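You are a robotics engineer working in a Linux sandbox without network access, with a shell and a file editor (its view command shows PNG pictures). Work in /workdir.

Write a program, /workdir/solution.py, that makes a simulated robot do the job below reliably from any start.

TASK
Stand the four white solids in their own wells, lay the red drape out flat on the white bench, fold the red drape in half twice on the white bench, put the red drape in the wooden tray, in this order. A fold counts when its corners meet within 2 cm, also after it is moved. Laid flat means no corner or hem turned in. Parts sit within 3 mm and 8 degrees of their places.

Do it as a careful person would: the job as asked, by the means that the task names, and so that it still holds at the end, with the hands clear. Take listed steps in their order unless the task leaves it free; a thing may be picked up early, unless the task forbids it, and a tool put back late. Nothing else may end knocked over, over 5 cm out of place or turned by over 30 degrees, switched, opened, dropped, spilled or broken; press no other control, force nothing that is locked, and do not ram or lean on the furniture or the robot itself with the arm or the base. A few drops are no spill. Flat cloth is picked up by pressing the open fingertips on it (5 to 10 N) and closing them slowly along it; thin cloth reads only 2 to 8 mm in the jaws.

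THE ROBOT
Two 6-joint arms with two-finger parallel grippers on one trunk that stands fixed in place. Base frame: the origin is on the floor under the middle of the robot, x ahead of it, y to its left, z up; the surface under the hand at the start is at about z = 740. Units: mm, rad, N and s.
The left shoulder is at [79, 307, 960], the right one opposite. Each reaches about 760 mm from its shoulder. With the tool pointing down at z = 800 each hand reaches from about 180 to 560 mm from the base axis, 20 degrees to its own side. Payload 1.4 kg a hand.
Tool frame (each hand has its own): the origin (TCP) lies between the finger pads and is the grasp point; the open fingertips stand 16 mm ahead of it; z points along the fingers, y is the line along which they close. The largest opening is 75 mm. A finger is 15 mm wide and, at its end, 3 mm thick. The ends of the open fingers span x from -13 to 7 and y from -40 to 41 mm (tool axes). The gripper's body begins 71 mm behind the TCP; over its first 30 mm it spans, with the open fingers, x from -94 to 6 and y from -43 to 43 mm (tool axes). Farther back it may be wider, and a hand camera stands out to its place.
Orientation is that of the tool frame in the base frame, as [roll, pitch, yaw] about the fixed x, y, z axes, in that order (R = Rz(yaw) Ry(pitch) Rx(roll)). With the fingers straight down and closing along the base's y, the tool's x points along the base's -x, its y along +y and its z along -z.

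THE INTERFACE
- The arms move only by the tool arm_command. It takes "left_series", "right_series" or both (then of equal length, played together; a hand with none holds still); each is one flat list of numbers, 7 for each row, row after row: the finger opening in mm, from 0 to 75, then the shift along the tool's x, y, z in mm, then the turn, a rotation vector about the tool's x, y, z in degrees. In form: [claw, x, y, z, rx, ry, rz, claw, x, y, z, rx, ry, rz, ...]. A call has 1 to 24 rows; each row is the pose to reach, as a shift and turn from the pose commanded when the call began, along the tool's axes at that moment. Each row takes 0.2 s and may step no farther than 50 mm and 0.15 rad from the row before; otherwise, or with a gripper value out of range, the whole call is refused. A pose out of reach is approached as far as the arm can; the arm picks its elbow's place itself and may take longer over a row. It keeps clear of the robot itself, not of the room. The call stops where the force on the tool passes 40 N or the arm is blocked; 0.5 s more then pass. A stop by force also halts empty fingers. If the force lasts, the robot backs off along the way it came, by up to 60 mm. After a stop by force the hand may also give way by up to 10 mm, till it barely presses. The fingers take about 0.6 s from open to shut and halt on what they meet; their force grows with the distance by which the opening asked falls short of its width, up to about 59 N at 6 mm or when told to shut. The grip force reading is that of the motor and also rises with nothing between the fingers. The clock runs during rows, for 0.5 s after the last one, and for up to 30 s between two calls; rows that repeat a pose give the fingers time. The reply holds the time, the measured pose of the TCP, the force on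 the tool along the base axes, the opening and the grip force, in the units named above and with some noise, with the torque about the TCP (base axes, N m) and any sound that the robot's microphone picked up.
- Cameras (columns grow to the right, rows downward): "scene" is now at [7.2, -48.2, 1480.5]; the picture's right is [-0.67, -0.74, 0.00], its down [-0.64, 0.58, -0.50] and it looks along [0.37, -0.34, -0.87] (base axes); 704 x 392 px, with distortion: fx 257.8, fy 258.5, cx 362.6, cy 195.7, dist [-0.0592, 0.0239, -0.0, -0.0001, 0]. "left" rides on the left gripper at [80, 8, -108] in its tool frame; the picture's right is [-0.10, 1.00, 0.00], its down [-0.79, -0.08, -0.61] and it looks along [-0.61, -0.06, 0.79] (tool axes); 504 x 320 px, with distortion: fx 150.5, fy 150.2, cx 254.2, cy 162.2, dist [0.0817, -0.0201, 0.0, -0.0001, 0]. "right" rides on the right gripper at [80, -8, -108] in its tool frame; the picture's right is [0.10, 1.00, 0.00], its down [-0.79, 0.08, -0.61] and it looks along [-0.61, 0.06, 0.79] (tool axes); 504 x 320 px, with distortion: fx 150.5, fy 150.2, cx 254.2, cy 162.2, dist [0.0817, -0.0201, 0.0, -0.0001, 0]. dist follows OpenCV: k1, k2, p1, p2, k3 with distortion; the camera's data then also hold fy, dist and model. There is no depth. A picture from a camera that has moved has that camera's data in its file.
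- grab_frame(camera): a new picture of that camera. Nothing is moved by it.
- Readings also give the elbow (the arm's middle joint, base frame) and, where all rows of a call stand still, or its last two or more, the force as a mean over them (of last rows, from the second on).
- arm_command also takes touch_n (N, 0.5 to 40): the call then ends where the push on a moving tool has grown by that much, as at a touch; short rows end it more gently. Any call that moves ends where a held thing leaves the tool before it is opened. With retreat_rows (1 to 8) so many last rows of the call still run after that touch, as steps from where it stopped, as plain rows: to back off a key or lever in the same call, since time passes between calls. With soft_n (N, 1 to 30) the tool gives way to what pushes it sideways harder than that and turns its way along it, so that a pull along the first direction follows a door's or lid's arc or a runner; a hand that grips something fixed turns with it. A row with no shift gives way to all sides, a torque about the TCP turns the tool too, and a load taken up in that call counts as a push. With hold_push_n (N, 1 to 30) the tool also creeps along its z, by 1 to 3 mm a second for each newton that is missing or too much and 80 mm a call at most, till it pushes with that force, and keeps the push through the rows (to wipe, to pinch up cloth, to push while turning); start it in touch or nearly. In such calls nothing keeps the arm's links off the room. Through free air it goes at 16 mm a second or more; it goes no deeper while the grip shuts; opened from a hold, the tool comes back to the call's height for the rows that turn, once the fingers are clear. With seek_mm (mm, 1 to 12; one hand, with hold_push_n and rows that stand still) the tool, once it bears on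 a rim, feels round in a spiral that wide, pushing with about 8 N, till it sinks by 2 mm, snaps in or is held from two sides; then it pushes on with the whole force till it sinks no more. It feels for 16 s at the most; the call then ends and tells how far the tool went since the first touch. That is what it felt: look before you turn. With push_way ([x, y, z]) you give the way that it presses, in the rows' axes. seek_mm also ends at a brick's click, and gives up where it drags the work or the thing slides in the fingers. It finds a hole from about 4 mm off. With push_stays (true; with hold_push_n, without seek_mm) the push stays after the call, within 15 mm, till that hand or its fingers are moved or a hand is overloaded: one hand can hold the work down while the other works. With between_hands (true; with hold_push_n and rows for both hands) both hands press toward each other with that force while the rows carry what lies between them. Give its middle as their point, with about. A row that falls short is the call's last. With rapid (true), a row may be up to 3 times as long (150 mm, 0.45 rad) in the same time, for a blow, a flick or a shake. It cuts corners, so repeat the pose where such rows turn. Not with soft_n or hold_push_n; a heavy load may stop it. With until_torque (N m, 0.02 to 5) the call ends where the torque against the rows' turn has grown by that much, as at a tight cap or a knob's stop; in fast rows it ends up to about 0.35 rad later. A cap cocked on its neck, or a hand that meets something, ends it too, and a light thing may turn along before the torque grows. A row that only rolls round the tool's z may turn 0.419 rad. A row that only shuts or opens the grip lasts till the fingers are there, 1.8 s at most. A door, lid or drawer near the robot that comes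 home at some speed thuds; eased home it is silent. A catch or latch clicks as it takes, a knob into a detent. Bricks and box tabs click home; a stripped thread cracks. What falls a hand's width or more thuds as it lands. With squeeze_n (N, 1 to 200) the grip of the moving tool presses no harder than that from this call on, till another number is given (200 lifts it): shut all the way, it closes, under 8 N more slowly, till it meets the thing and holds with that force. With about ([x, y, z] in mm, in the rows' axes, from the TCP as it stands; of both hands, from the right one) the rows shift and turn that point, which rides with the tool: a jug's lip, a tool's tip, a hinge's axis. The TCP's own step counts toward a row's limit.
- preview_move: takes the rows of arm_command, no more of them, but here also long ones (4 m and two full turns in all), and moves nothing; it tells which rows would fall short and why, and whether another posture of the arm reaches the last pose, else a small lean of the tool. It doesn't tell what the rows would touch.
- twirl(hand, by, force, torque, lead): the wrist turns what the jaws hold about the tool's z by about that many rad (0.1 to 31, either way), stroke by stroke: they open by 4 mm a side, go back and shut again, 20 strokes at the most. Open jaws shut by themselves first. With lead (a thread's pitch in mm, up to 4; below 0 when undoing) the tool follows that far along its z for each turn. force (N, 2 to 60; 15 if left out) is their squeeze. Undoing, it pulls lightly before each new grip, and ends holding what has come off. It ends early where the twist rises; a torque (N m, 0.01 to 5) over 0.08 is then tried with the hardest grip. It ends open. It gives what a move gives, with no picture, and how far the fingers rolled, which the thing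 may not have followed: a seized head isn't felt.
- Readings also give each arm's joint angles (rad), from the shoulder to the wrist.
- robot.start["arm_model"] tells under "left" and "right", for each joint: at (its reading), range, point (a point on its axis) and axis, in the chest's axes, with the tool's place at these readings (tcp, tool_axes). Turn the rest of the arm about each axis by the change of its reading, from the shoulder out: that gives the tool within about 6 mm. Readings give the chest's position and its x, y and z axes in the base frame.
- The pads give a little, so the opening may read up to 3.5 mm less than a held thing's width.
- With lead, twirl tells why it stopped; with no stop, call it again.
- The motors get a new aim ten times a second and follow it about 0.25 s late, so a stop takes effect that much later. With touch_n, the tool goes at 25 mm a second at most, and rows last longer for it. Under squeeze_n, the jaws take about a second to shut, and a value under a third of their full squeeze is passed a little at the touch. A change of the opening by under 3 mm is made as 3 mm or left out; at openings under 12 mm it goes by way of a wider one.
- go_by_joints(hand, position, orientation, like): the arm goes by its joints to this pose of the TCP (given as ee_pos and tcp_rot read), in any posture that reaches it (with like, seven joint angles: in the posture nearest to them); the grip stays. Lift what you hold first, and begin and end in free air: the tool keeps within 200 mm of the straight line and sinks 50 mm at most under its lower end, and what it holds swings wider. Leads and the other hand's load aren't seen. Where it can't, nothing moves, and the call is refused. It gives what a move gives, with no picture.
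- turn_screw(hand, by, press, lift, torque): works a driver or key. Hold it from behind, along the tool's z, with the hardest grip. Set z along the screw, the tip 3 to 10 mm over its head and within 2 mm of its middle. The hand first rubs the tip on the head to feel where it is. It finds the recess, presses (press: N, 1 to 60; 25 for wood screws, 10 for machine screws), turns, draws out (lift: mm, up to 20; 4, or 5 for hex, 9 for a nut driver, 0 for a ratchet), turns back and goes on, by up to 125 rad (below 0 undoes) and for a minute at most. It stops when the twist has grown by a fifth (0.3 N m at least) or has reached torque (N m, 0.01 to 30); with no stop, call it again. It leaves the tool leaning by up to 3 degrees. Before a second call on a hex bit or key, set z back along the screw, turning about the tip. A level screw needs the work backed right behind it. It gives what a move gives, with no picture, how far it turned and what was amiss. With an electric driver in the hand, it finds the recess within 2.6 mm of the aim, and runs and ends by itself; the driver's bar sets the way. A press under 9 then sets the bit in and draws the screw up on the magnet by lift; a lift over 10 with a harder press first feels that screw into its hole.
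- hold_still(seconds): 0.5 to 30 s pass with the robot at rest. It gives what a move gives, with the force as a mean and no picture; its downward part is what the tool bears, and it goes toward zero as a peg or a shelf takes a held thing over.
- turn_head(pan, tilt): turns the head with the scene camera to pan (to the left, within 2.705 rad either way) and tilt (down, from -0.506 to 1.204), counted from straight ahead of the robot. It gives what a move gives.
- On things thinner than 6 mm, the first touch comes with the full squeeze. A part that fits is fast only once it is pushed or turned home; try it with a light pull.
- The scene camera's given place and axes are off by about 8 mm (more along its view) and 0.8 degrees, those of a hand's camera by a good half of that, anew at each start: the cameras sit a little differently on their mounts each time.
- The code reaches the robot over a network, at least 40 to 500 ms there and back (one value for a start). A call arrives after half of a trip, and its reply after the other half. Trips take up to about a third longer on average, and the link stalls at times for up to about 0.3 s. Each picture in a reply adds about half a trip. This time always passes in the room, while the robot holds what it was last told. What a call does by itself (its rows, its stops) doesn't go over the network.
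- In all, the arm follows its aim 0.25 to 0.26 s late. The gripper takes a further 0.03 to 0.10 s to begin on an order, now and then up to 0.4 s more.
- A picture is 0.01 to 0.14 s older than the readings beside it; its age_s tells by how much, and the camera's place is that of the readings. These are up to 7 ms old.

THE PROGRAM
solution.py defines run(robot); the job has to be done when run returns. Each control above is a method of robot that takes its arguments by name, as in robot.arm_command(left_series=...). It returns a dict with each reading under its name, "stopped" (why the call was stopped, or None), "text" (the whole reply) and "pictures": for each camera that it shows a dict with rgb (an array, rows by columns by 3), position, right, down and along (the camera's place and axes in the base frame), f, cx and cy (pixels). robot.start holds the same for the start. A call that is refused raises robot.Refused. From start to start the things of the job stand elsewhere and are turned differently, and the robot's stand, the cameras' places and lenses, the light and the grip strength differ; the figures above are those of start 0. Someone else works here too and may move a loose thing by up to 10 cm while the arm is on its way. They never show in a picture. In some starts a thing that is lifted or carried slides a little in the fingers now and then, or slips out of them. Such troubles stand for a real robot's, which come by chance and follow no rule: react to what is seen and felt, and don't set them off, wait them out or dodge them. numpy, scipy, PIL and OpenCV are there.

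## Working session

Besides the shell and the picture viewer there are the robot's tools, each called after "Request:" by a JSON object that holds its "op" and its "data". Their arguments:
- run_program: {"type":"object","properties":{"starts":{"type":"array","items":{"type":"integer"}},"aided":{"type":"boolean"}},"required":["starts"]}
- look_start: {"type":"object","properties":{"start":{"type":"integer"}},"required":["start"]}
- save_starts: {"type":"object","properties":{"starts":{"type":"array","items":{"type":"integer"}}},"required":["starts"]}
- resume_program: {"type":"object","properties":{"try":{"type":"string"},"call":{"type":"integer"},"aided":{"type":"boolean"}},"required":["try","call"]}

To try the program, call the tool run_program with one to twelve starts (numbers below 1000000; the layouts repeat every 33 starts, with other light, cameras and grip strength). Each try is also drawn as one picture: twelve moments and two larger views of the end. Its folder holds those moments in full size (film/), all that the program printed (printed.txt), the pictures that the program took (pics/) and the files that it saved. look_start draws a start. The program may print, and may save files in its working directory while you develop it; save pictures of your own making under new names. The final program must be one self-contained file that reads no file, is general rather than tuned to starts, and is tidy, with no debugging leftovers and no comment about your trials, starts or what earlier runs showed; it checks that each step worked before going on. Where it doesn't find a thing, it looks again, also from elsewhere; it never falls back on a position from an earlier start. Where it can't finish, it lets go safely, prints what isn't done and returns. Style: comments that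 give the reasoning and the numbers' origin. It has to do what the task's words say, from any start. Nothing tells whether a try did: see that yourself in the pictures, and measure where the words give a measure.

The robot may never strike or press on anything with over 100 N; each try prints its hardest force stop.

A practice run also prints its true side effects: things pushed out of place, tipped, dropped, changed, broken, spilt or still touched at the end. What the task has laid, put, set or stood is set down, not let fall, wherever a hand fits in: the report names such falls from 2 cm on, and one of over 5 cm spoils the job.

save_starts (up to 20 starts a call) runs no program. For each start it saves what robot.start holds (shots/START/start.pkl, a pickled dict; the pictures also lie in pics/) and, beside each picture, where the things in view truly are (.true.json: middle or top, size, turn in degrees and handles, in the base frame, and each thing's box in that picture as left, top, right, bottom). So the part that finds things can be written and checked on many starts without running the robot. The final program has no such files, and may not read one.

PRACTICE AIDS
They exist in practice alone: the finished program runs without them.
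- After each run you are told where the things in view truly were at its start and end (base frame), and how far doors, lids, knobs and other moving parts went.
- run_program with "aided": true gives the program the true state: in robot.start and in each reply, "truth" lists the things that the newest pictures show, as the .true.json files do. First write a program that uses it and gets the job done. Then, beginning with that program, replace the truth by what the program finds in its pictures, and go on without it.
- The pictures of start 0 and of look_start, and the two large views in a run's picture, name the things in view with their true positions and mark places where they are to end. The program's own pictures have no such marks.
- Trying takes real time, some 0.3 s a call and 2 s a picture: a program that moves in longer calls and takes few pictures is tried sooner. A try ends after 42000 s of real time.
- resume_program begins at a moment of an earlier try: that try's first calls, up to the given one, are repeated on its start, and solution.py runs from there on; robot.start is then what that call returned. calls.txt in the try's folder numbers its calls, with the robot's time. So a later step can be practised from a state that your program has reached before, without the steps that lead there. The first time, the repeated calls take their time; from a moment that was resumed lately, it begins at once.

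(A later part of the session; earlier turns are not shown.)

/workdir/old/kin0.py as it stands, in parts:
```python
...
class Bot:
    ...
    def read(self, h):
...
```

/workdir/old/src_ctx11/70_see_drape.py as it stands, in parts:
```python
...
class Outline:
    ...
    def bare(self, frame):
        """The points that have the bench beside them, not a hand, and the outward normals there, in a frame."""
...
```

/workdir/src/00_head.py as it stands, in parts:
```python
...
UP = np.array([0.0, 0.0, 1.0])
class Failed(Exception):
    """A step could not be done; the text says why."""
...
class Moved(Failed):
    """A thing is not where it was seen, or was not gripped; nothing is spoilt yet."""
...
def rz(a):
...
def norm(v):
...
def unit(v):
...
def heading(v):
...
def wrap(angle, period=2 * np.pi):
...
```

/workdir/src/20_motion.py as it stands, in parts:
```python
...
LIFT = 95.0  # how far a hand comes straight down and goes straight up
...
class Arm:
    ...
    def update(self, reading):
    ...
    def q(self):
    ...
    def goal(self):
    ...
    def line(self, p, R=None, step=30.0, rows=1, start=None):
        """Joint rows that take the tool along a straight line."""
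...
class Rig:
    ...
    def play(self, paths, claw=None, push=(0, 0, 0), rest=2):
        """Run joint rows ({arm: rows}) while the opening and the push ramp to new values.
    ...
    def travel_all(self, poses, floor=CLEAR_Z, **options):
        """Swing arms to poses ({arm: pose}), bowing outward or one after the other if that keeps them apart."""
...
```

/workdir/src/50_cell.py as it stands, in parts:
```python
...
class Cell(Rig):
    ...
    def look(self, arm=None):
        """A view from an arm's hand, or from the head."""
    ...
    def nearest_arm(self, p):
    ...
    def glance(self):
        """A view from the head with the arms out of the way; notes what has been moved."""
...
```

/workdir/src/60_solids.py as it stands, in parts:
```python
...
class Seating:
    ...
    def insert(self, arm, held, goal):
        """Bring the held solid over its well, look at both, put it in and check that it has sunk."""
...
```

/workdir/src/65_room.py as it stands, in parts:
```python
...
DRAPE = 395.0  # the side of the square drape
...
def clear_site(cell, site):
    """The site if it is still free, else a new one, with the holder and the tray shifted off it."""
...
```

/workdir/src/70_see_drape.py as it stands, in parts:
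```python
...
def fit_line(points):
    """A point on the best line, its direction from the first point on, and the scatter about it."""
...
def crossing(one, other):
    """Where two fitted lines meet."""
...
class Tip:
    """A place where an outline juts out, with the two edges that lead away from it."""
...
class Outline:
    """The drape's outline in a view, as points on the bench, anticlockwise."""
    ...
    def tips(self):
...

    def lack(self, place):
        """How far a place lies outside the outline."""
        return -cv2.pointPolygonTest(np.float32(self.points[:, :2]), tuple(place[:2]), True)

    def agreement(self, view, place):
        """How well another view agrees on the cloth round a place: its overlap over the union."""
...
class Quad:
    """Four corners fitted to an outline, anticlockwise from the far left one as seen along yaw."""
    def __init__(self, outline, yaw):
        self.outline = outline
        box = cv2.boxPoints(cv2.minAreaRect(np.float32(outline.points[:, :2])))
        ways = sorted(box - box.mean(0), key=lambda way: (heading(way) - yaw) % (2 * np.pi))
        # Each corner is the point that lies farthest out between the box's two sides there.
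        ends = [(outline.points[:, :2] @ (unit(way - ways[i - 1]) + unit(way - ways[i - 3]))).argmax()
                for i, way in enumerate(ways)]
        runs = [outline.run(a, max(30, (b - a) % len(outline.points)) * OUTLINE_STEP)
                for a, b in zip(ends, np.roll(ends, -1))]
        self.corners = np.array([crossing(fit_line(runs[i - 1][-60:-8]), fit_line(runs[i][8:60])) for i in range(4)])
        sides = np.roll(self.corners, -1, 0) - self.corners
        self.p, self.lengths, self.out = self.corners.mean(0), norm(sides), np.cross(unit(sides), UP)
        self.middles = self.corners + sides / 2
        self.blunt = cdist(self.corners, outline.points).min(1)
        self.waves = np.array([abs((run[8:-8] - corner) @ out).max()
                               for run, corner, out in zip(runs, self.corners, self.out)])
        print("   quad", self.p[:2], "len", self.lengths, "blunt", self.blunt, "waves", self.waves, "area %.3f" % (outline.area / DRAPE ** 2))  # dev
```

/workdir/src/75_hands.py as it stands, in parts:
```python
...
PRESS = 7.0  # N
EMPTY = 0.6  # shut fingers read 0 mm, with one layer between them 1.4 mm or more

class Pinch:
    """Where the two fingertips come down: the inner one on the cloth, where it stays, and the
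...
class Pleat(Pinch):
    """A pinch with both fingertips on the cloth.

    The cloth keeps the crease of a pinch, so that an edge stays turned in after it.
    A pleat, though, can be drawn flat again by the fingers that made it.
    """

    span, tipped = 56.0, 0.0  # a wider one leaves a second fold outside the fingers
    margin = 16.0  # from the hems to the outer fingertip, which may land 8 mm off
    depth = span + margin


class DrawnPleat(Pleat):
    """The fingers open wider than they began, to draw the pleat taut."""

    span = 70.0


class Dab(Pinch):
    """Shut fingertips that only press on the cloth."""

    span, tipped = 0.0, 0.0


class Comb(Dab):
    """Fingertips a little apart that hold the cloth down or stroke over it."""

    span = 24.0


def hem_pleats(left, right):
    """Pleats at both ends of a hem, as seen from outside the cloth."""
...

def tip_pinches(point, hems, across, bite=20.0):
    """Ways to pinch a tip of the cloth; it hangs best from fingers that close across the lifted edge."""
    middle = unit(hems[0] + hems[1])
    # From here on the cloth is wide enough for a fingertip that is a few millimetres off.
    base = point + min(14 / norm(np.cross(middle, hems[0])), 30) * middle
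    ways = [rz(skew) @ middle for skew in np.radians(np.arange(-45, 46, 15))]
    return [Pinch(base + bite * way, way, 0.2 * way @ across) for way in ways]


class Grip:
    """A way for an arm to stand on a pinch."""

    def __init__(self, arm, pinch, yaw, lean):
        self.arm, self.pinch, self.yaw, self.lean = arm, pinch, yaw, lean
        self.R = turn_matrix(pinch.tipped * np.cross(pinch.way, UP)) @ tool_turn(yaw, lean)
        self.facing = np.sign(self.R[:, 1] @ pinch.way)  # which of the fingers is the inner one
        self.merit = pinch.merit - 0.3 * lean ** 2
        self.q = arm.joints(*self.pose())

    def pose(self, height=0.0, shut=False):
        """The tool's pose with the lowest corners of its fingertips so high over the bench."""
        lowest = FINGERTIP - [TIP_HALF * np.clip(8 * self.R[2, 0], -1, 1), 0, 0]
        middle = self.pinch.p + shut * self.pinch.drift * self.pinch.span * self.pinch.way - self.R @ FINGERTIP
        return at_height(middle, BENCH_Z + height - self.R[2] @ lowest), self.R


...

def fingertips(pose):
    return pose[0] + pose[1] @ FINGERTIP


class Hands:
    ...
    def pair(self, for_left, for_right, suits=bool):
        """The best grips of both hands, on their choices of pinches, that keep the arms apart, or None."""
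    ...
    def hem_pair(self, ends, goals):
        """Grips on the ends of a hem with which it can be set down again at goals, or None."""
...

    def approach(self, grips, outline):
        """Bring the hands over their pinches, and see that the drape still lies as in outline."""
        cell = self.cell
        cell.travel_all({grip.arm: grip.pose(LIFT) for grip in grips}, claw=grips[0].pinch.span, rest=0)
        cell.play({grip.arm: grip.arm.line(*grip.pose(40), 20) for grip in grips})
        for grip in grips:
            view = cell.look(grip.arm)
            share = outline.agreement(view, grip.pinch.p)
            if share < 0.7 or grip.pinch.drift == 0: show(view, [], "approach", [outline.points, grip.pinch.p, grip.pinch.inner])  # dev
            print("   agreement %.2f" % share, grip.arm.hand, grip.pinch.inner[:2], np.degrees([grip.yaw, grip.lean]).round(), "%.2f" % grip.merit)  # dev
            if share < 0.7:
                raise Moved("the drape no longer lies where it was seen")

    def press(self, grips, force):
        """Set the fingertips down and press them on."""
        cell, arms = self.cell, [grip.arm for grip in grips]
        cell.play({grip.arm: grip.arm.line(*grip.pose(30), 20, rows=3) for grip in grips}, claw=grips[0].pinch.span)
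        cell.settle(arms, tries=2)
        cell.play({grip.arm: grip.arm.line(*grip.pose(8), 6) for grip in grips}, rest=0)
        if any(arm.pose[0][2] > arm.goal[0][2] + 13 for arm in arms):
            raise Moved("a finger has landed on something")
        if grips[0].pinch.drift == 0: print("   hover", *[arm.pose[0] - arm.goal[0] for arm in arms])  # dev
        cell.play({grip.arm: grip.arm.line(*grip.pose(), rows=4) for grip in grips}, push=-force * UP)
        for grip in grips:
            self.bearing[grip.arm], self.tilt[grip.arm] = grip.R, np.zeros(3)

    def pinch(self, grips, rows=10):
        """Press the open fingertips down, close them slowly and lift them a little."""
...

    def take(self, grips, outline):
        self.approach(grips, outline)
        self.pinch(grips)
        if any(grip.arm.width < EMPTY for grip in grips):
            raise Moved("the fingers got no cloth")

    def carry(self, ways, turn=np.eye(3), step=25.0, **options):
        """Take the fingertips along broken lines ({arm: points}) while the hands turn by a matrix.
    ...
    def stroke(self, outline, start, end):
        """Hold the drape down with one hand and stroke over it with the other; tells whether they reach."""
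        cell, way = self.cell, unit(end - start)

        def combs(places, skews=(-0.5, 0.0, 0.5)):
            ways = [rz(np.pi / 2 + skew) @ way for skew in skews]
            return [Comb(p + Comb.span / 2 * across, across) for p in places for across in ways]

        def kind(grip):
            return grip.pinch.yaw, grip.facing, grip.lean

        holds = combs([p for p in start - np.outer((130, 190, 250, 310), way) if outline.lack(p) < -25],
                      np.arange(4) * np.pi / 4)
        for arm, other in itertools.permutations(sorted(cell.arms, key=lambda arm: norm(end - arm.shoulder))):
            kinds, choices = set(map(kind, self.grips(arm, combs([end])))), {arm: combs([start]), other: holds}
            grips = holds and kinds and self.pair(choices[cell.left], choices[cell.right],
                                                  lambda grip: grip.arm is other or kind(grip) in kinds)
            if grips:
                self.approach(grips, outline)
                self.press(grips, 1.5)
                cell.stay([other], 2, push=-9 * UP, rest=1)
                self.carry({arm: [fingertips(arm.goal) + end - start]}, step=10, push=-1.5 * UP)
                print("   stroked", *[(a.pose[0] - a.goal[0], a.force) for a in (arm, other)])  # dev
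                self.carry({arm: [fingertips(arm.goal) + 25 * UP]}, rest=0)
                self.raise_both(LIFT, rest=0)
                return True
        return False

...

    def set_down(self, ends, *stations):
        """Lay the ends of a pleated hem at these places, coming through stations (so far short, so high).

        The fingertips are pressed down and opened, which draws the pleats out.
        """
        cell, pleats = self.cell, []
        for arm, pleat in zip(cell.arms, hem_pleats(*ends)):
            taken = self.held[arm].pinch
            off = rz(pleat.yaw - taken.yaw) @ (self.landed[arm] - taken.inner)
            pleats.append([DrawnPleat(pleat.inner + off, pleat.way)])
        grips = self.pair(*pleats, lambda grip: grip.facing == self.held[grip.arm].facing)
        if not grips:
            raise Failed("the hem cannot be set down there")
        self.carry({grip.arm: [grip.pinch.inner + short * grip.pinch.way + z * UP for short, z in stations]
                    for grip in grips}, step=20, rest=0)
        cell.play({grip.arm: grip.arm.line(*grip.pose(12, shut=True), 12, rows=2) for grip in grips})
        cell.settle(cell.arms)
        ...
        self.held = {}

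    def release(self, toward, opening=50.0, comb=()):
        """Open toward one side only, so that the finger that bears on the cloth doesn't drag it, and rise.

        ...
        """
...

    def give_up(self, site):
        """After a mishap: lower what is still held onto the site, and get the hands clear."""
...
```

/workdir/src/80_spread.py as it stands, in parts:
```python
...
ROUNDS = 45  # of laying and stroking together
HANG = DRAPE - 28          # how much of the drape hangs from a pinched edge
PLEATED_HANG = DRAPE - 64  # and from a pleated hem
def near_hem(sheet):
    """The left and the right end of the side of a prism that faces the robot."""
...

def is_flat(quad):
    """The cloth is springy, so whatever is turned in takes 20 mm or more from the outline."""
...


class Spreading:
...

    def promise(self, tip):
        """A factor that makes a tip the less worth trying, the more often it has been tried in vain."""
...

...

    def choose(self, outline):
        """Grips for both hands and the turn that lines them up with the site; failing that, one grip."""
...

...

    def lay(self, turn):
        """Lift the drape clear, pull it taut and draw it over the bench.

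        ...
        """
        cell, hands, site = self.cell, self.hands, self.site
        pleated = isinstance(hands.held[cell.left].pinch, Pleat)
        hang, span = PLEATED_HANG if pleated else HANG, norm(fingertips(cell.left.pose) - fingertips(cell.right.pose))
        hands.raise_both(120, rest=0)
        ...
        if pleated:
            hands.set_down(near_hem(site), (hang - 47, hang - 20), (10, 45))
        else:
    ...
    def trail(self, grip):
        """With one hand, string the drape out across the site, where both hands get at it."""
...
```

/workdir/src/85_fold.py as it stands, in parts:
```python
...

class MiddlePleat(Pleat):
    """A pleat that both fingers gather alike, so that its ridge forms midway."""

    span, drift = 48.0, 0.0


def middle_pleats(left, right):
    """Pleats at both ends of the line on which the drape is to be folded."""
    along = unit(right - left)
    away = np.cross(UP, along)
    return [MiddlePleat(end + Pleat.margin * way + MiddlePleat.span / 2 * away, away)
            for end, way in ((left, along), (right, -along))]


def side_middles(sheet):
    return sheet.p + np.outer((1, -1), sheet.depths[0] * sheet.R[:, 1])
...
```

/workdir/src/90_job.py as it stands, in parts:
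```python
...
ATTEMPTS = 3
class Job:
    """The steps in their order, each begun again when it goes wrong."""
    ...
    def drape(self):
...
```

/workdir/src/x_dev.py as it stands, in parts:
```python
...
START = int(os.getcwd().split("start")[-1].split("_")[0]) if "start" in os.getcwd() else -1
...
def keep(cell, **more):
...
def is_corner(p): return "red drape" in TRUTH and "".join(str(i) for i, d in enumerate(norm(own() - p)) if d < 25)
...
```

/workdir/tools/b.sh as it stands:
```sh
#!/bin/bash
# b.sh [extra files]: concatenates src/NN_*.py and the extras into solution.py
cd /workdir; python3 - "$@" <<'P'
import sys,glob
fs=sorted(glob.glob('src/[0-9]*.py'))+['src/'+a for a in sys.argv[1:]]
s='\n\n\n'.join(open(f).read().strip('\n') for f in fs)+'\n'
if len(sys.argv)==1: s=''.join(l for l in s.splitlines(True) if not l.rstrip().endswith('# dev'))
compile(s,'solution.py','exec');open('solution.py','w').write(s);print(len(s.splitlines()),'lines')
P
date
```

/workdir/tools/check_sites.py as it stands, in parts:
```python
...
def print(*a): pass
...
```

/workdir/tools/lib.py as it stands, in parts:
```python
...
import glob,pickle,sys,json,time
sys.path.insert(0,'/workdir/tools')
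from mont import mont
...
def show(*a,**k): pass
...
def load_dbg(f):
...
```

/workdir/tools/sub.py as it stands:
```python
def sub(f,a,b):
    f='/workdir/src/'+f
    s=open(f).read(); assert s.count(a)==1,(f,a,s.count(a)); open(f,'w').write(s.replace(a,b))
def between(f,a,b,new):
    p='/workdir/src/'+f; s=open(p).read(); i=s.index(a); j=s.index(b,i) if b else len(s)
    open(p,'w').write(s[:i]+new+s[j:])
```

```bash
cd /workdir && cat > /tmp/e.py <<'EOF'
import sys; sys.path.insert(0,'/workdir/tools')
from sub import *
H='75_hands.py'
sub(H,"    span, tipped = 56.0, 0.0  # a wider one leaves a second fold outside the fingers\n","    span, tipped = 64.0, 0.0\n")
sub(H,'''    span = 70.0
''','''    span = 74.0


class ShortPleat(Pleat):
    """For a corner of which little lies bare."""

    span, depth = 52.0, 66.0
''')
between(H,"def tip_pinches","class Grip:",'''SKEWS = np.radians(np.arange(-45, 46, 15))
BITE = 30.0


def tip_pinches(point, hems, across):
    """Ways to pinch a tip of the cloth; it hangs best from fingers that close across the lifted edge."""
    middle = unit(hems[0] + hems[1])
    # From here on the cloth is wide enough for a fingertip that is a few millimetres off.
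    base = point + min(14 / norm(np.cross(middle, hems[0])), 30) * middle
    return [Pinch(base + BITE * way, way, 0.2 * way @ across) for way in (rz(skew) @ middle for skew in SKEWS)]


def corner_pleats(point, hems, across):
    """Ways to pleat a true corner, so far from its tip that the cloth's weight opens the crease again."""
    lifted, side = sorted(hems, key=lambda hem: hem @ across)
    outer = point + Pleat.margin * lifted + (ShortPleat.depth - ShortPleat.span) * side
    return [ShortPleat(outer + ShortPleat.span * way, way, way @ side - 0.6)
            for way in (unit(side + share * lifted) for share in (0.0, 0.25, 0.55, 1.0))]


''')
sub(H,'''def fingertips(pose):''','''def openings(grips):
    return {grip.arm: grip.pinch.span for grip in grips}


def fingertips(pose):''')
between(H,"    def approach","    def press",'''    def hover(self, grips):
        self.cell.travel_all({grip.arm: grip.pose(LIFT) for grip in grips}, claw=openings(grips), rest=0)
        self.cell.play({grip.arm: grip.arm.line(*grip.pose(40), 20) for grip in grips})

    def approach(self, grips, outline):
        """Bring the hands over their pinches, and see that the drape still lies as in outline."""
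        cell = self.cell
        self.hover(grips)
        shares = [outline.agreement(cell.look(grip.arm), grip.pinch.p) for grip in grips]
        for grip, share in zip(grips, shares): print("   agreement %.2f" % share, grip.arm.hand, grip.pinch.inner[:2], np.degrees([grip.yaw, grip.lean]).round(), "%.2f" % grip.merit, type(grip.pinch).__name__)  # dev
        if min(shares) < 0.75:
            # Glare can hide the cloth's colour from a hand's camera, so the head has the last word.
            view = cell.glance()
            if min(outline.agreement(view, grip.pinch.p) for grip in grips) < 0.88:
                raise Moved("the drape no longer lies where it was seen")
            self.hover(grips)

''')
sub(H,"for grip in grips}, claw=grips[0].pinch.span)","for grip in grips}, claw=openings(grips))")
sub(H,'''        holds = combs([p for p in start - np.outer((130, 190, 250, 310), way) if outline.lack(p) < -25],
                      np.arange(4) * np.pi / 4)
''','''        holds = combs(start - np.outer((180, 220, 260), way))
''')
sub(H,'''        def combs(places, skews=(-0.5, 0.0, 0.5)):
            ways = [rz(np.pi / 2 + skew) @ way for skew in skews]
            return [Comb(p + Comb.span / 2 * across, across) for p in places for across in ways]
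''','''        def combs(places):
            return [Dab(p, rz(skew) @ way, -0.1 * abs(skew)) for p in places for skew in SKEWS]
''')
sub(H,'''class Comb(Dab):
    """Fingertips a little apart that hold the cloth down or stroke over it."""

    span = 24.0


''','')
between(H,"    def set_down","    def release",'''    def set_down(self, ends, station):
        """Lay the ends of a pleated hem at these places, coming through a station (so far short, so high).

        The hands land backward, which splays the hem out ahead of them. Then the
        fingertips are pressed down and opened as they go on, which draws the pleats out.
        """
        cell, along = self.cell, unit(ends[0] - ends[1])

        def short(grip, by, height):
            p, R = grip.pose(height, shut=True)
            return p + by * grip.pinch.way, R

        pleats = []
        for arm, pleat in zip(cell.arms, hem_pleats(*ends)):
            taken = self.held[arm].pinch
            off = rz(pleat.yaw - taken.yaw) @ (self.landed[arm] - taken.inner)
            pleats.append([DrawnPleat(pleat.inner + off, pleat.way)])
        grips = self.pair(*pleats, lambda grip: grip.facing == self.held[grip.arm].facing)
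        if not grips:
            raise Failed("the hem cannot be set down there")
        self.carry({grip.arm: [grip.pinch.inner + by * grip.pinch.way + z * UP for by, z in (station, (DRAW - 12, 48))]
                    for grip in grips}, step=20, rest=0)
        cell.play({grip.arm: grip.arm.line(*short(grip, DRAW - 14, 38), 12, rows=2) for grip in grips}, rest=0)
        cell.play({grip.arm: grip.arm.line(*short(grip, DRAW, 8), 8) for grip in grips})
        cell.play({grip.arm: grip.arm.line(*short(grip, DRAW, 0), rows=3) for grip in grips}, push=-5 * UP)
        print("   set", *[g.arm.pose[0] - g.arm.goal[0] for g in grips], np.degrees([g.lean for g in grips]))  # dev
        cell.play({grip.arm: grip.arm.line(grip.pose()[0] + side * 3 * along, rows=12)
                   for grip, side in zip(grips, (1, -1))}, push=-4 * UP, claw=DrawnPleat.span)
        print("   opened", *[g.arm.pose[0] - g.arm.goal[0] for g in grips])  # dev
        cell.play({grip.arm: grip.arm.line(grip.arm.goal[0] + LIFT * UP, step=15) for grip in grips}, rest=0)
        self.held = {}

''')
sub(H,"EMPTY = 0.6","DRAW = 30.0  # how far a hem that has been set down is drawn on\nEMPTY = 0.6")

S='70_see_drape.py'
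sub(S,'''        self.corners = np.array([crossing(fit_line(runs[i - 1][-60:-8]), fit_line(runs[i][8:60])) for i in range(4)])
''','''        # The sides' ends are left out, so that a corner that is turned in is found where it belongs.
        self.corners = np.array([crossing(*(fit_line(run[len(run) // 9:len(run) * 2 // 5])
                                            for run in (runs[i - 1][::-1], runs[i]))) for i in range(4)])
''')
sub(S,"        self.blunt = cdist(self.corners, outline.points).min(1)\n","        self.blunt = np.array([outline.lack(corner) for corner in self.corners])\n")
sub(S,"abs((run[8:-8] - corner) @ out).max()","abs((run[len(run) // 9:-len(run) // 9] - corner) @ out).max()")
sub(S,'''    def lack(self, place):''','''    def end(self, way):
        """The tip that lies farthest that way."""
        return Tip(self, (self.points @ way).argmax())

    def lack(self, place):''')

F='85_fold.py'
between(F,"class MiddlePleat","def side_middles","")
sub(H,'''class Dab(Pinch):''','''class MiddlePleat(Pleat):
    """A pleat that both fingers gather alike, so that its ridge forms midway."""

    span, drift = 48.0, 0.0


class Dab(Pinch):''')
sub(H,'''SKEWS =''','''def middle_pleats(left, right):
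    """Pleats at both ends of a line along which the drape is to be lifted."""
    along = unit(right - left)
    away = np.cross(UP, along)
    return [MiddlePleat(end + Pleat.margin * way + MiddlePleat.span / 2 * away, away)
            for end, way in ((left, along), (right, -along))]


SKEWS =''')

P='80_spread.py'
between(P,"def is_flat","    def promise",'''def is_whole(quad):
    """The cloth is springy, so whatever is turned in takes 20 mm or more from the outline."""
    return quad.outline.area > 0.945 * DRAPE ** 2 and quad.lengths.min() > DRAPE - 22 and quad.blunt.max() < BLUNT


def is_flat(quad):
    return is_whole(quad) and quad.waves.max() < 14 and abs(quad.out[0] @ quad.out[1] + quad.out[2] @ quad.out[3]) < 0.15


def is_hem(quad, side):
    return abs(quad.lengths[side] - DRAPE) < 45 and quad.waves[side] < 25


class Spreading:
    """The second step: from a heap to a flat square.

    Two tips of the outline are lifted, pulled apart and drawn over the bench, till a whole
    hem trails out. Then the drape is lifted by that hem and laid again.
    """

    def __init__(self, hands):
        self.cell, self.hands, self.site = hands.cell, hands, None
        self.by_hem = 0      # how often on end it has been laid by a hem
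        self.last_held = []  # where the hands let go
        self.missed = []     # where they have got no hold since then
        self.stroked = []    # and the corners over which they have stroked

    def run(self):
        cell, hands = self.cell, self.hands
        for _ in range(ROUNDS):
            view, site = cell.glance(), self.site
            self.site = clear_site(cell, site)
            quad = Quad(Outline(view if self.site is site else cell.glance()), self.site.yaw)
            drape("spread"); keep(cell, site=(self.site.p, self.site.R), by_hem=self.by_hem); show(quad.outline.view, [], "spread", [quad.outline.points])  # dev
            try:
                if self.smooth(quad):
                    continue
                if is_flat(quad):
                    return
                grips, turn, by_hem = self.choose(quad)
                self.missed += [grip.pinch.inner for grip in grips]
                self.take(grips, quad.outline)
                self.stroked, self.by_hem = [], by_hem * (self.by_hem + 1)
                self.lay(turn, by_hem) if len(grips) == 2 else self.trail(*grips)
                self.missed = []
            except Failed as trouble:
                print(f"Taking the drape anew: {trouble}.")
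                hands.give_up(self.site)
        raise Failed("the drape would not lie flat")

    def smooth(self, quad):
        """Stroke along the near or the far hem over a corner that is turned in; tells whether that was done.

        A stroke off the line of the threads would pull the square askew.
        """
        for side, corner in ((1, 1), (1, 2), (3, 3), (3, 0))[:4 if quad.outline.area > 0.88 * DRAPE ** 2 else 2]:
            blunt, way = max(quad.blunt[corner], BLUNT), unit(quad.corners[corner] - quad.middles[side])
            if (is_hem(quad, side) and corner not in self.stroked and blunt < 45
                    and (blunt > BLUNT or quad.lengths[side] < DRAPE - 14)):
                self.stroked.append(corner)
                p = quad.corners[corner] - (6 + 0.6 * blunt) * quad.out[side]
                if self.hands.stroke(quad.outline, p - (45 + 1.5 * blunt) * way, p + 10 * way):
                    return True
        return False

''')
between(P,"    def choose","    def take",'''    def turn(self, left, right):
        """The turn that lines two places up with the site."""
        return wrap(self.site.yaw + np.pi / 2 - heading(left - right))

    def tip_grips(self, left, right, across):
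        return self.hands.pair(*((corner_pleats if CORNER < tip.cornerness else tip_pinches)(tip.p, tip.hems, across)
                                 for tip in (left, right)))

    def choose(self, quad):
        """The grips for the next lay, the turn that lines them up with the site, and whether they hold a hem."""
        for grips, turn, by_hem in self.choices(quad):
            if grips and abs(turn) < 1.9:
                return grips, turn, by_hem
        raise Failed("no part of the drape is within reach")

    def choices(self, quad):
        hands, outline, pairs = self.hands, quad.outline, self.pairs(quad.outline)[:12]
        if outline.area < 0.38 * DRAPE ** 2 and len(self.missed) < 4 and not self.last_held:
            # A gathered square keeps its hems round the outside, so the heap's front is about one hem.
            back, leftward = self.cell.bench.R.T[:2]
            a, b = outline.end(leftward - back), outline.end(-leftward - 0.2 * back)
            a.cornerness, b.cornerness = 1.0, 0.0
            yield self.tip_grips(a, b, back), self.turn(a.p, b.p), False
        if self.by_hem < 1 + 2 * is_whole(quad):
            for _, a, b in pairs:
                if abs(norm(b.p - a.p) - DRAPE) < 25 and min(a.cornerness, b.cornerness) * self.promise(a) > 0.02:
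                    yield hands.hem_pair((a.p, b.p), near_hem(self.site)), self.turn(a.p, b.p), True
        if is_hem(quad, 1) and outline.area > 0.6 * DRAPE ** 2 and len(self.missed) < 6:
            # Turning the drape over brings up what is tucked under; it is held clear of its corners for that.
            ends = outline.points[cdist(quad.corners[1:3] - 100 * quad.out[1], outline.points).argmin(1)]
            yield hands.pair(*zip(middle_pleats(*ends))), self.turn(*ends), False
        best = 0.0, None, 0.0
        for merit, a, b in pairs:
            across = np.cross(UP, unit(b.p - a.p))
            for left, right in ((a, b), (b, a)):
                turn = self.turn(left.p, right.p)
                grips = merit > best[0] and abs(turn) < 1.9 and self.tip_grips(left, right, across)
                if grips:
                    # Fingers that close along the lifted edge curl the hems beside it.
                    share = np.prod([0.3 + 0.7 * (grip.pinch.way @ across) ** 4 for grip in grips])
                    print("  pair %.3f %.2f" % (merit, share), [(t.p[:2].round().tolist(), round(float(t.cornerness), 2), is_corner(t.p)) for t in (left, right)])  # dev
                    best = max(best, (merit * share * (1 - 0.15 * turn ** 2), grips, turn), key=first)
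        yield *best[1:], False
        for tip in sorted(outline.tips(), reverse=True,
                          key=lambda tip: self.promise(tip) * (tip.cornerness + self.cell.chance.uniform(0, 0.5))):
            yield hands.grips(self.cell.nearest_arm(tip.p), tip_pinches(tip.p, tip.hems, np.zeros(3)))[:1], 0.0, False

''')
sub(P,"    def lay(self, turn):","    def lay(self, turn, pleated):")
sub(P,"        pleated = isinstance(hands.held[cell.left].pinch, Pleat)\n","")
sub(P,"(hang - 47, hang - 20), (10, 45))","(hang - 47, hang - 20))")
sub(P,"HANG = DRAPE - 28 ","BLUNT = 10.0  # blur alone rounds a corner off by up to so much\nCORNER = 0.3\nHANG = DRAPE - 28 ")
EOF
python3 /tmp/e.py && cat > src/x_drape.py <<'EOF'


def main(robot):
    globals().update(ATTEMPTS=1, ROUNDS=7)
    exec(dict(l.split(" ", 1) for l in open("/tmp/bystart").read().strip().split("\n")).get(str(START), ""), globals())
    job = Job(robot); job.seating.run = job.seating.finish = lambda: None; job.put_back = lambda thing: None
    try: job.run()
    finally: print("DONE", job.done, "calls", robot.calls)
EOF
cat tools/cells.py | head -40; cat > /tmp/t.py <<'EOF'
exec(open('/workdir/tools/lib.py').read())
for f in sorted(glob.glob('runs/081_start111/dbg_*spread.pkl'))+sorted(glob.glob('runs/067_start104/dbg_*spread.pkl'))[:6]+sorted(glob.glob('runs/067_start106/dbg_*spread.pkl'))[:4]+sorted(glob.glob('runs/07[23]_start102/dbg_*.pkl'))[:6]:
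    v,_,_,T=load_dbg(f); print(f[5:],T['red drape']['lies_open'],end=' ')
    try: q=Quad(Outline(v),0); print('        ',is_whole(q),is_flat(q),[round(t.cornerness,2) for t in q.outline.tips() if t.cornerness>.01])
    except Exception as e: print(e)
EOF
python3 /tmp/t.py | sed 's/  */ /g'
```

```text
"""cell_of(layout): a Cell with the true furnishing and the solids seated; draw(cells): plan pictures"""
exec(open('/workdir/tools/lib.py').read())
KNOWN=pickle.load(open('/workdir/tools/known.pkl','rb'))
KNOWN[4]['parts board']=dict(centre=[559,122,747],yaw=45)
for s,y in ((8,240),(13,140),(14,140),(15,140),(28,240)): KNOWN[s]['white bench']=dict(top=[496,y,740],yaw=90)
class R0: pass
class _S: calls=0
SPY=[_S]
def cell_of(s):
    r=R0(); r.start=pickle.load(open(f'/workdir/shots/{s}/start.pkl','rb')); c=Cell(r); T=KNOWN[s]
    f=lambda sh,n: sh.at(at_height(T[n]['centre'],sh.p[2]),rz(np.radians(T[n]['yaw'])))
    c.holder,c.tray,c.board=f(HOLDER,'wooden holder'),f(TRAY,'wooden tray'),f(BOARD,'parts board')
    b=T['white bench']; c.bench=BENCH.at(b['top'],rz(np.radians(b['yaw']-90)))
    for sh in SOLIDS: c.solids[sh.name]=seated_pose(sh,c.holder); c.seated.add(sh.name)
    return c
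def plan_picture(c,extra=(),lines=(),k=0.3):
    im=np.full((int(1150*k),int(1700*k),3),255,np.uint8)
    px=lambda P: np.int32(np.c_[(850-np.reshape(P,(-1,3))[:,1])*k,(1000-np.reshape(P,(-1,3))[:,0])*k])
    box=lambda t,col,w=1: cv2.polylines(im,[px(t.place(t.corners[:t.sides]))],True,col,w,cv2.LINE_AA)
    cv2.fillPoly(im,[px([[-80,-410,0],[150,-410,0],[150,410,0],[-80,410,0]])],(220,220,220))
    for t,col in ((c.bench,(0,0,0)),(c.holder,(0,140,220)),(c.tray,(0,140,220)),(c.board,(220,100,0))): box(t,col)
    for t,col in extra: box(t,col)
    for P in lines: cv2.polylines(im,[px(P)],False,(200,0,200),1,cv2.LINE_AA)
    return im
081_start111/dbg_368_spread.pkl 0.25 quad [ 406.63 -286.63] len [245.61 271.24 139.31 177.04] blunt [24.62 39.47 4.93 8.77] waves [23.08 33.78 4.78 42.12] area 0.252
 False False [np.float64(0.02), np.float64(0.04), np.float64(0.06), np.float64(0.1), np.float64(0.2)]
081_start111/dbg_396_spread.pkl 0.66 quad [ 500.61 -304.05] len [291.51 376.34 249.69 393.09] blunt [21.02 1.09 2.3 -0.81] waves [ 3.28 4.95 10.17 16.47] area 0.656
 False False [np.float64(0.23), np.float64(0.2), np.float64(0.69), np.float64(0.94)]
081_start111/dbg_422_spread.pkl 0.96 quad [ 439.68 -323.57] len [385.52 389.38 397.94 365.36] blunt [6.74 2.77 5.77 3.93] waves [11.88 8.34 4.05 5.12] area 0.964
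 False False [np.float64(0.87), np.float64(0.73), np.float64(0.9), np.float64(0.62)]
081_start111/dbg_439_spread.pkl 0.91 quad [ 450.84 -320.38] len [398.06 400.43 375.26 371.58] blunt [ 2.93 6.24 4.6 12.22] waves [ 3.15 2.98 18.22 15.56] area 0.910
 False False [np.float64(0.94), np.float64(0.9), np.float64(0.84), np.float64(0.66)]
081_start111/dbg_463_spread.pkl 0.9 quad [ 437.88 -325.19] len [347.91 383.78 406.19 395.93] blunt [1.77 3.53 9.35 8.92] waves [ 3.37 26.51 3.36 5.19] area 0.893
 False False [np.float64(0.69), np.float64(0.6), np.float64(0.79)]
081_start111/dbg_480_spread.pkl 0.91 quad [ 432.38 -322.71] len [370.15 389.48 394.27 385.55] blunt [1.08 6.95 9.04 7.92] waves [ 3.07 25.84 7.71 6.29] area 0.908
 False False [np.float64(0.77), np.float64(0.41), np.float64(0.68)]
081_start111/dbg_490_spread.pkl 0.91 quad [ 432.35 -322.78] len [369.78 389.18 394.16 386.09] blunt [0.96 6.95 8.92 8.07] waves [ 3.11 25.77 7.98 6.14] area 0.909
 False False [np.float64(0.82), np.float64(0.46), np.float64(0.84)]
081_start111/dbg_514_spread.pkl 0.92 quad [ 454.28 -314.34] len [365.39 395.96 395.06 351.18] blunt [ 2.65 3.53 6.64 10.87] waves [12.14 2.48 2.12 6.35] area 0.921
 False False [np.float64(0.07), np.float64(0.9), np.float64(0.9), np.float64(0.09)]
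081_start111/dbg_531_spread.pkl 0.96 quad [ 475.82 -292.89] len [389.94 396.08 398.18 352.21] blunt [ 2.86 6.88 5.92 10.49] waves [16.41 6.53 1.08 8.14] area 0.961
 False False [np.float64(0.04), np.float64(0.97), np.float64(0.85), np.float64(0.07)]
081_start111/dbg_558_spread.pkl 0.96 quad [ 450.11 -323.92] len [389.07 388.11 368.34 378.73] blunt [ 7.05 2.66 -1.55 10.81] waves [8.32 9.77 2.24 3.62] area 0.956
 False False [np.float64(0.11), np.float64(0.88), np.float64(0.05), np.float64(0.03)]
081_start111/dbg_575_spread.pkl 0.91 quad [ 449.43 -325.34] len [389.16 389.44 382.88 364.59] blunt [ 3.93 3.29 3.71 20.59] waves [13.69 7.85 17.52 14.88] area 0.911
 False False [np.float64(0.13), np.float64(0.91), np.float64(0.88), np.float64(0.25)]
081_start111/dbg_592_spread.pkl 0.91 quad [ 446.88 -321.75] len [379.82 389.02 382.41 379.04] blunt [ 4.96 2.26 4.75 19.91] waves [13.34 5.8 17.16 12.36] area 0.913
 False False [np.float64(0.28), np.float64(0.89), np.float64(0.84), np.float64(0.15)]
081_start111/dbg_617_spread.pkl 0.97 quad [ 447.74 -320.9 ] len [394.66 396.79 393.82 386.31] blunt [ 5.47 3.63 12.08 12.63] waves [4.16 2.35 7.04 5.98] area 0.974
 False False [np.float64(0.05), np.float64(0.46), np.float64(0.84), np.float64(0.09)]
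081_start111/dbg_639_spread.pkl 0.9 quad [ 443.71 -320.14] len [379.82 398.9 353.91 381.96] blunt [ 1.1 9.67 10.23 -3.88] waves [5.58 3.99 4.89 4.99] area 0.916
 False False [np.float64(0.06), np.float64(0.06), np.float64(0.52), np.float64(0.29)]
067_start104/dbg_202_spread.pkl 0.24 quad [376.12 159.61] len [136.28 230.42 173.79 170.63] blunt [-1.83 29.14 3.11 -1.2 ] waves [ 7.16 31.35 29.98 30.77] area 0.218
 False False [np.float64(0.01), np.float64(0.54), np.float64(0.09), np.float64(0.44)]
067_start104/dbg_245_spread.pkl 0.28 quad [ 465.28 -152.72] len [362.55 133.91 408.6 113.57] blunt [ 0.13 1.85 4.96 72.96] waves [52.12 25.72 27.01 9.41] area 0.271
 False False [np.float64(0.03), np.float64(0.13), np.float64(0.06), np.float64(0.01), np.float64(0.03)]
067_start104/dbg_272_spread.pkl 0.63 quad [538.64 98.9 ] len [199.84 337.69 413.8 394.11] blunt [ 0.75 14.41 2.87 63.16] waves [ 3.75 11.08 10.43 35.5 ] area 0.639
 False False [np.float64(0.86), np.float64(0.01), np.float64(0.87), np.float64(0.01), np.float64(0.08)]
067_start104/dbg_297_spread.pkl 0.96 quad [455.1 47.06] len [399.56 383.81 396.02 382.47] blunt [-0.14 2.74 15.68 15.94] waves [1.8 4.5 4.68 6.75] area 0.970
 False False [np.float64(0.62), np.float64(0.93), np.float64(0.08)]
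067_start104/dbg_327_spread.pkl 0.95 quad [452.5 55.03] len [375.96 390.59 392.79 396.61] blunt [10.47 0.89 18.94 9.03] waves [ 1.61 13.18 2.54 3.09] area 0.947
 False False [np.float64(0.09), np.float64(0.47), np.float64(0.26), np.float64(0.22)]
067_start104/dbg_352_spread.pkl 0.96 quad [493.8 63.65] len [374.48 398.9 383.79 383.56] blunt [ 2.77 1.32 18.05 3.74] waves [ 1.68 14.98 1.76 3.97] area 0.971
 False False [np.float64(0.83), np.float64(0.71), np.float64(0.09)]
067_start106/dbg_593_spread.pkl 0.24 quad [ 332.95 -279.94] len [152.63 225.4 137.08 177.75] blunt [22.03 -2.45 0.91 8.52] waves [12.04 61.41 25.64 45.44] area 0.222
 False False [np.float64(0.21), np.float64(0.04), np.float64(0.02), np.float64(0.1)]
067_start106/dbg_619_spread.pkl 0.25 quad [ 331.46 -287.49] len [177.61 245.44 150.65 207.99] blunt [28.46 14.54 -0.82 36.96] waves [17.82 60.22 4.77 59.43] area 0.236
 False False [np.float64(0.01), np.float64(0.01), np.float64(0.02), np.float64(0.09)]
067_start106/dbg_649_spread.pkl 0.82 quad [ 482.52 -266.35] len [346.85 392.08 332.31 363.7 ] blunt [9.85 1.9 2.62 9.55] waves [9.77 4.71 1.61 4.25] area 0.843
 False False [np.float64(0.16), np.float64(0.83), np.float64(0.99), np.float64(0.03)]
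067_start106/dbg_673_spread.pkl 0.98 quad [ 438.53 -285.85] len [389.48 384.87 388.83 392.33] blunt [13.95 8.32 3.56 2.01] waves [7.03 9.6 1.17 8.17] area 0.979
 False False [np.float64(0.66), np.float64(0.03), np.float64(0.1), np.float64(0.44)]
072_start102/dbg_320_got.pkl 0.5 quad [528.71 248.4 ] len [148.05 98.32 188.69 120.78] blunt [ 6.07 0.05 0.73 18.87] waves [ 5.14 1.24 1.89 46.33] area 0.110
 False False [np.float64(0.02)]
072_start102/dbg_326_hang.pkl 0.12 quad [873.91 144.8 ] len [541.31 375.97 356.39 699.54] blunt [32.25 7.42 5.58 0.22] waves [ 5.82 7.15 7.13 75.85] area 1.516
 False False [np.float64(0.04), np.float64(0.04), np.float64(0.04), np.float64(0.77)]
072_start102/dbg_327_hanghand.pkl 0.14 quad [848.96 314.32] len [ 94.57 367.05 207.5 371.64] blunt [ 0.58 35.97 22.05 3.28] waves [ 2.62 43.6 8.06 5.24] area 0.326
 False False [np.float64(0.04)]
072_start102/dbg_329_laid.pkl 0.78 quad [ 501.02 -980.52] len [ 647.98 823.47 4949.69 5245.92] blunt [ 3.88 491.87 36.66 4872.81] waves [229.88 27.66 240.01 14.17] area 0.579
 False False [np.float64(0.14), np.float64(0.02), np.float64(0.29), np.float64(0.04), np.float64(0.12), np.float64(0.01), np.float64(0.31)]
072_start102/dbg_330_hand.pkl 0.78 quad [377.1 237.01] len [183.1 101.23 137.92 118.96] blunt [-0.26 -0.29 0.15 -0.41] waves [ 4.49 4.43 1.71 49.59] area 0.137
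 False False []
072_start102/dbg_333_opened.pkl 0.95 quad [341.58 242.97] len [256.35 101.4 181.99 137.11] blunt [22.95 6.21 0.61 -2.42] waves [13.01 1.72 1.03 26.25] area 0.158
 False False []
```

```bash
cd /workdir && printf '2 pass\n5 CORNER=2\n' > /tmp/bystart && tools/b.sh x_dev.py x_drape.py
```

```text
2888 lines
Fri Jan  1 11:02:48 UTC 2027
```

Request:
{"op": "run_program", "data": {"starts": [2,5], "aided": true}}

```text
start 2: the program ran to its end; ended at 195 s after 101 calls; force stops 4, the hardest at 63 N; side effects: drape tray was pushed out of place; picture: runs/082_start2/film.png
truly, at the start (base frame, mm): wooden holder middle [477.0, 643.0, 752.0], turned 172.0 degrees; white cube middle [232.0, 491.0, 770.0], turned -103.0 degrees; white cylinder middle [347.0, 537.0, 780.0], turned -168.0 degrees; white six-sided prism middle [307.0, 627.0, 776.0], turned 104.0 degrees; white ball middle [220.0, 584.0, 774.0], turned -98.0 degrees; red drape middle [452.0, 211.0, 764.0], its own corners [[482.0, 237.0, 741.0], [381.0, 309.0, 741.0], [442.0, 174.0, 742.0], [541.0, 133.0, 741.0]], 22% lying open; white bench top [496.0, 240.0, 740.0], turned 90.0 degrees; drape tray top [363.0, -4.0, 745.0], turned -81.0 degrees; wooden tray middle [363.0, -4.0, 754.0], turned -81.0 degrees; parts board middle [254.0, 537.0, 747.0], turned -98.0 degrees
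truly, at the end (base frame, mm): wooden holder middle [477.0, 643.0, 752.0], turned 172.0 degrees; white cube middle [232.0, 491.0, 770.0], turned -103.0 degrees; white cylinder middle [347.0, 537.0, 780.0], turned -168.0 degrees; white six-sided prism middle [307.0, 627.0, 776.0], turned 104.0 degrees; white ball middle [220.0, 584.0, 774.0], turned -98.0 degrees; red drape middle [523.0, 217.0, 747.0], its own corners [[398.0, 417.0, 741.0], [538.0, 389.0, 748.0], [540.0, 43.0, 742.0], [355.0, 80.0, 751.0]], 53% lying open; white bench top [496.0, 240.0, 740.0], turned 90.0 degrees; drape tray top [350.0, -193.0, 745.0], turned -80.0 degrees; parts board middle [254.0, 537.0, 747.0], turned -98.0 degrees

start 5: the program ran to its end; ended at 470 s after 243 calls; force stops 1, the hardest at 40 N; side effects: drape tray was pushed out of place; picture: runs/082_start5/film.png
truly, at the start (base frame, mm): wooden holder middle [525.0, 409.0, 752.0], turned 157.0 degrees; white cube middle [226.0, 429.0, 770.0], turned -84.0 degrees; white cylinder middle [306.0, 437.0, 783.0], turned -84.0 degrees; white six-sided prism middle [318.0, 531.0, 779.0], turned -72.0 degrees; white ball middle [217.0, 512.0, 774.0], turned -84.0 degrees; red drape middle [380.0, 161.0, 762.0], its own corners [[400.0, 188.0, 740.0], [295.0, 250.0, 741.0], [379.0, 95.0, 741.0], [499.0, 101.0, 743.0]], 23% lying open; white bench top [496.0, 140.0, 740.0], turned 90.0 degrees; drape tray top [319.0, -105.0, 745.0], turned -96.0 degrees; wooden tray middle [319.0, -105.0, 754.0], turned -96.0 degrees; parts board middle [261.0, 475.0, 747.0], turned -84.0 degrees
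truly, at the end (base frame, mm): wooden holder middle [525.0, 409.0, 752.0], turned 157.0 degrees; white cube middle [226.0, 429.0, 770.0], turned -84.0 degrees; white cylinder middle [306.0, 437.0, 783.0], turned -84.0 degrees; white six-sided prism middle [318.0, 531.0, 779.0], turned -72.0 degrees; white ball middle [217.0, 512.0, 774.0], turned -84.0 degrees; red drape middle [452.0, 93.0, 746.0], its own corners [[584.0, 64.0, 741.0], [580.0, 59.0, 741.0], [519.0, 23.0, 741.0], [577.0, 75.0, 741.0]], 26% lying open; white bench top [496.0, 140.0, 740.0], turned 90.0 degrees; drape tray top [320.0, -306.0, 745.0], turned -95.0 degrees; parts board middle [261.0, 475.0, 747.0], turned -84.0 degrees
```

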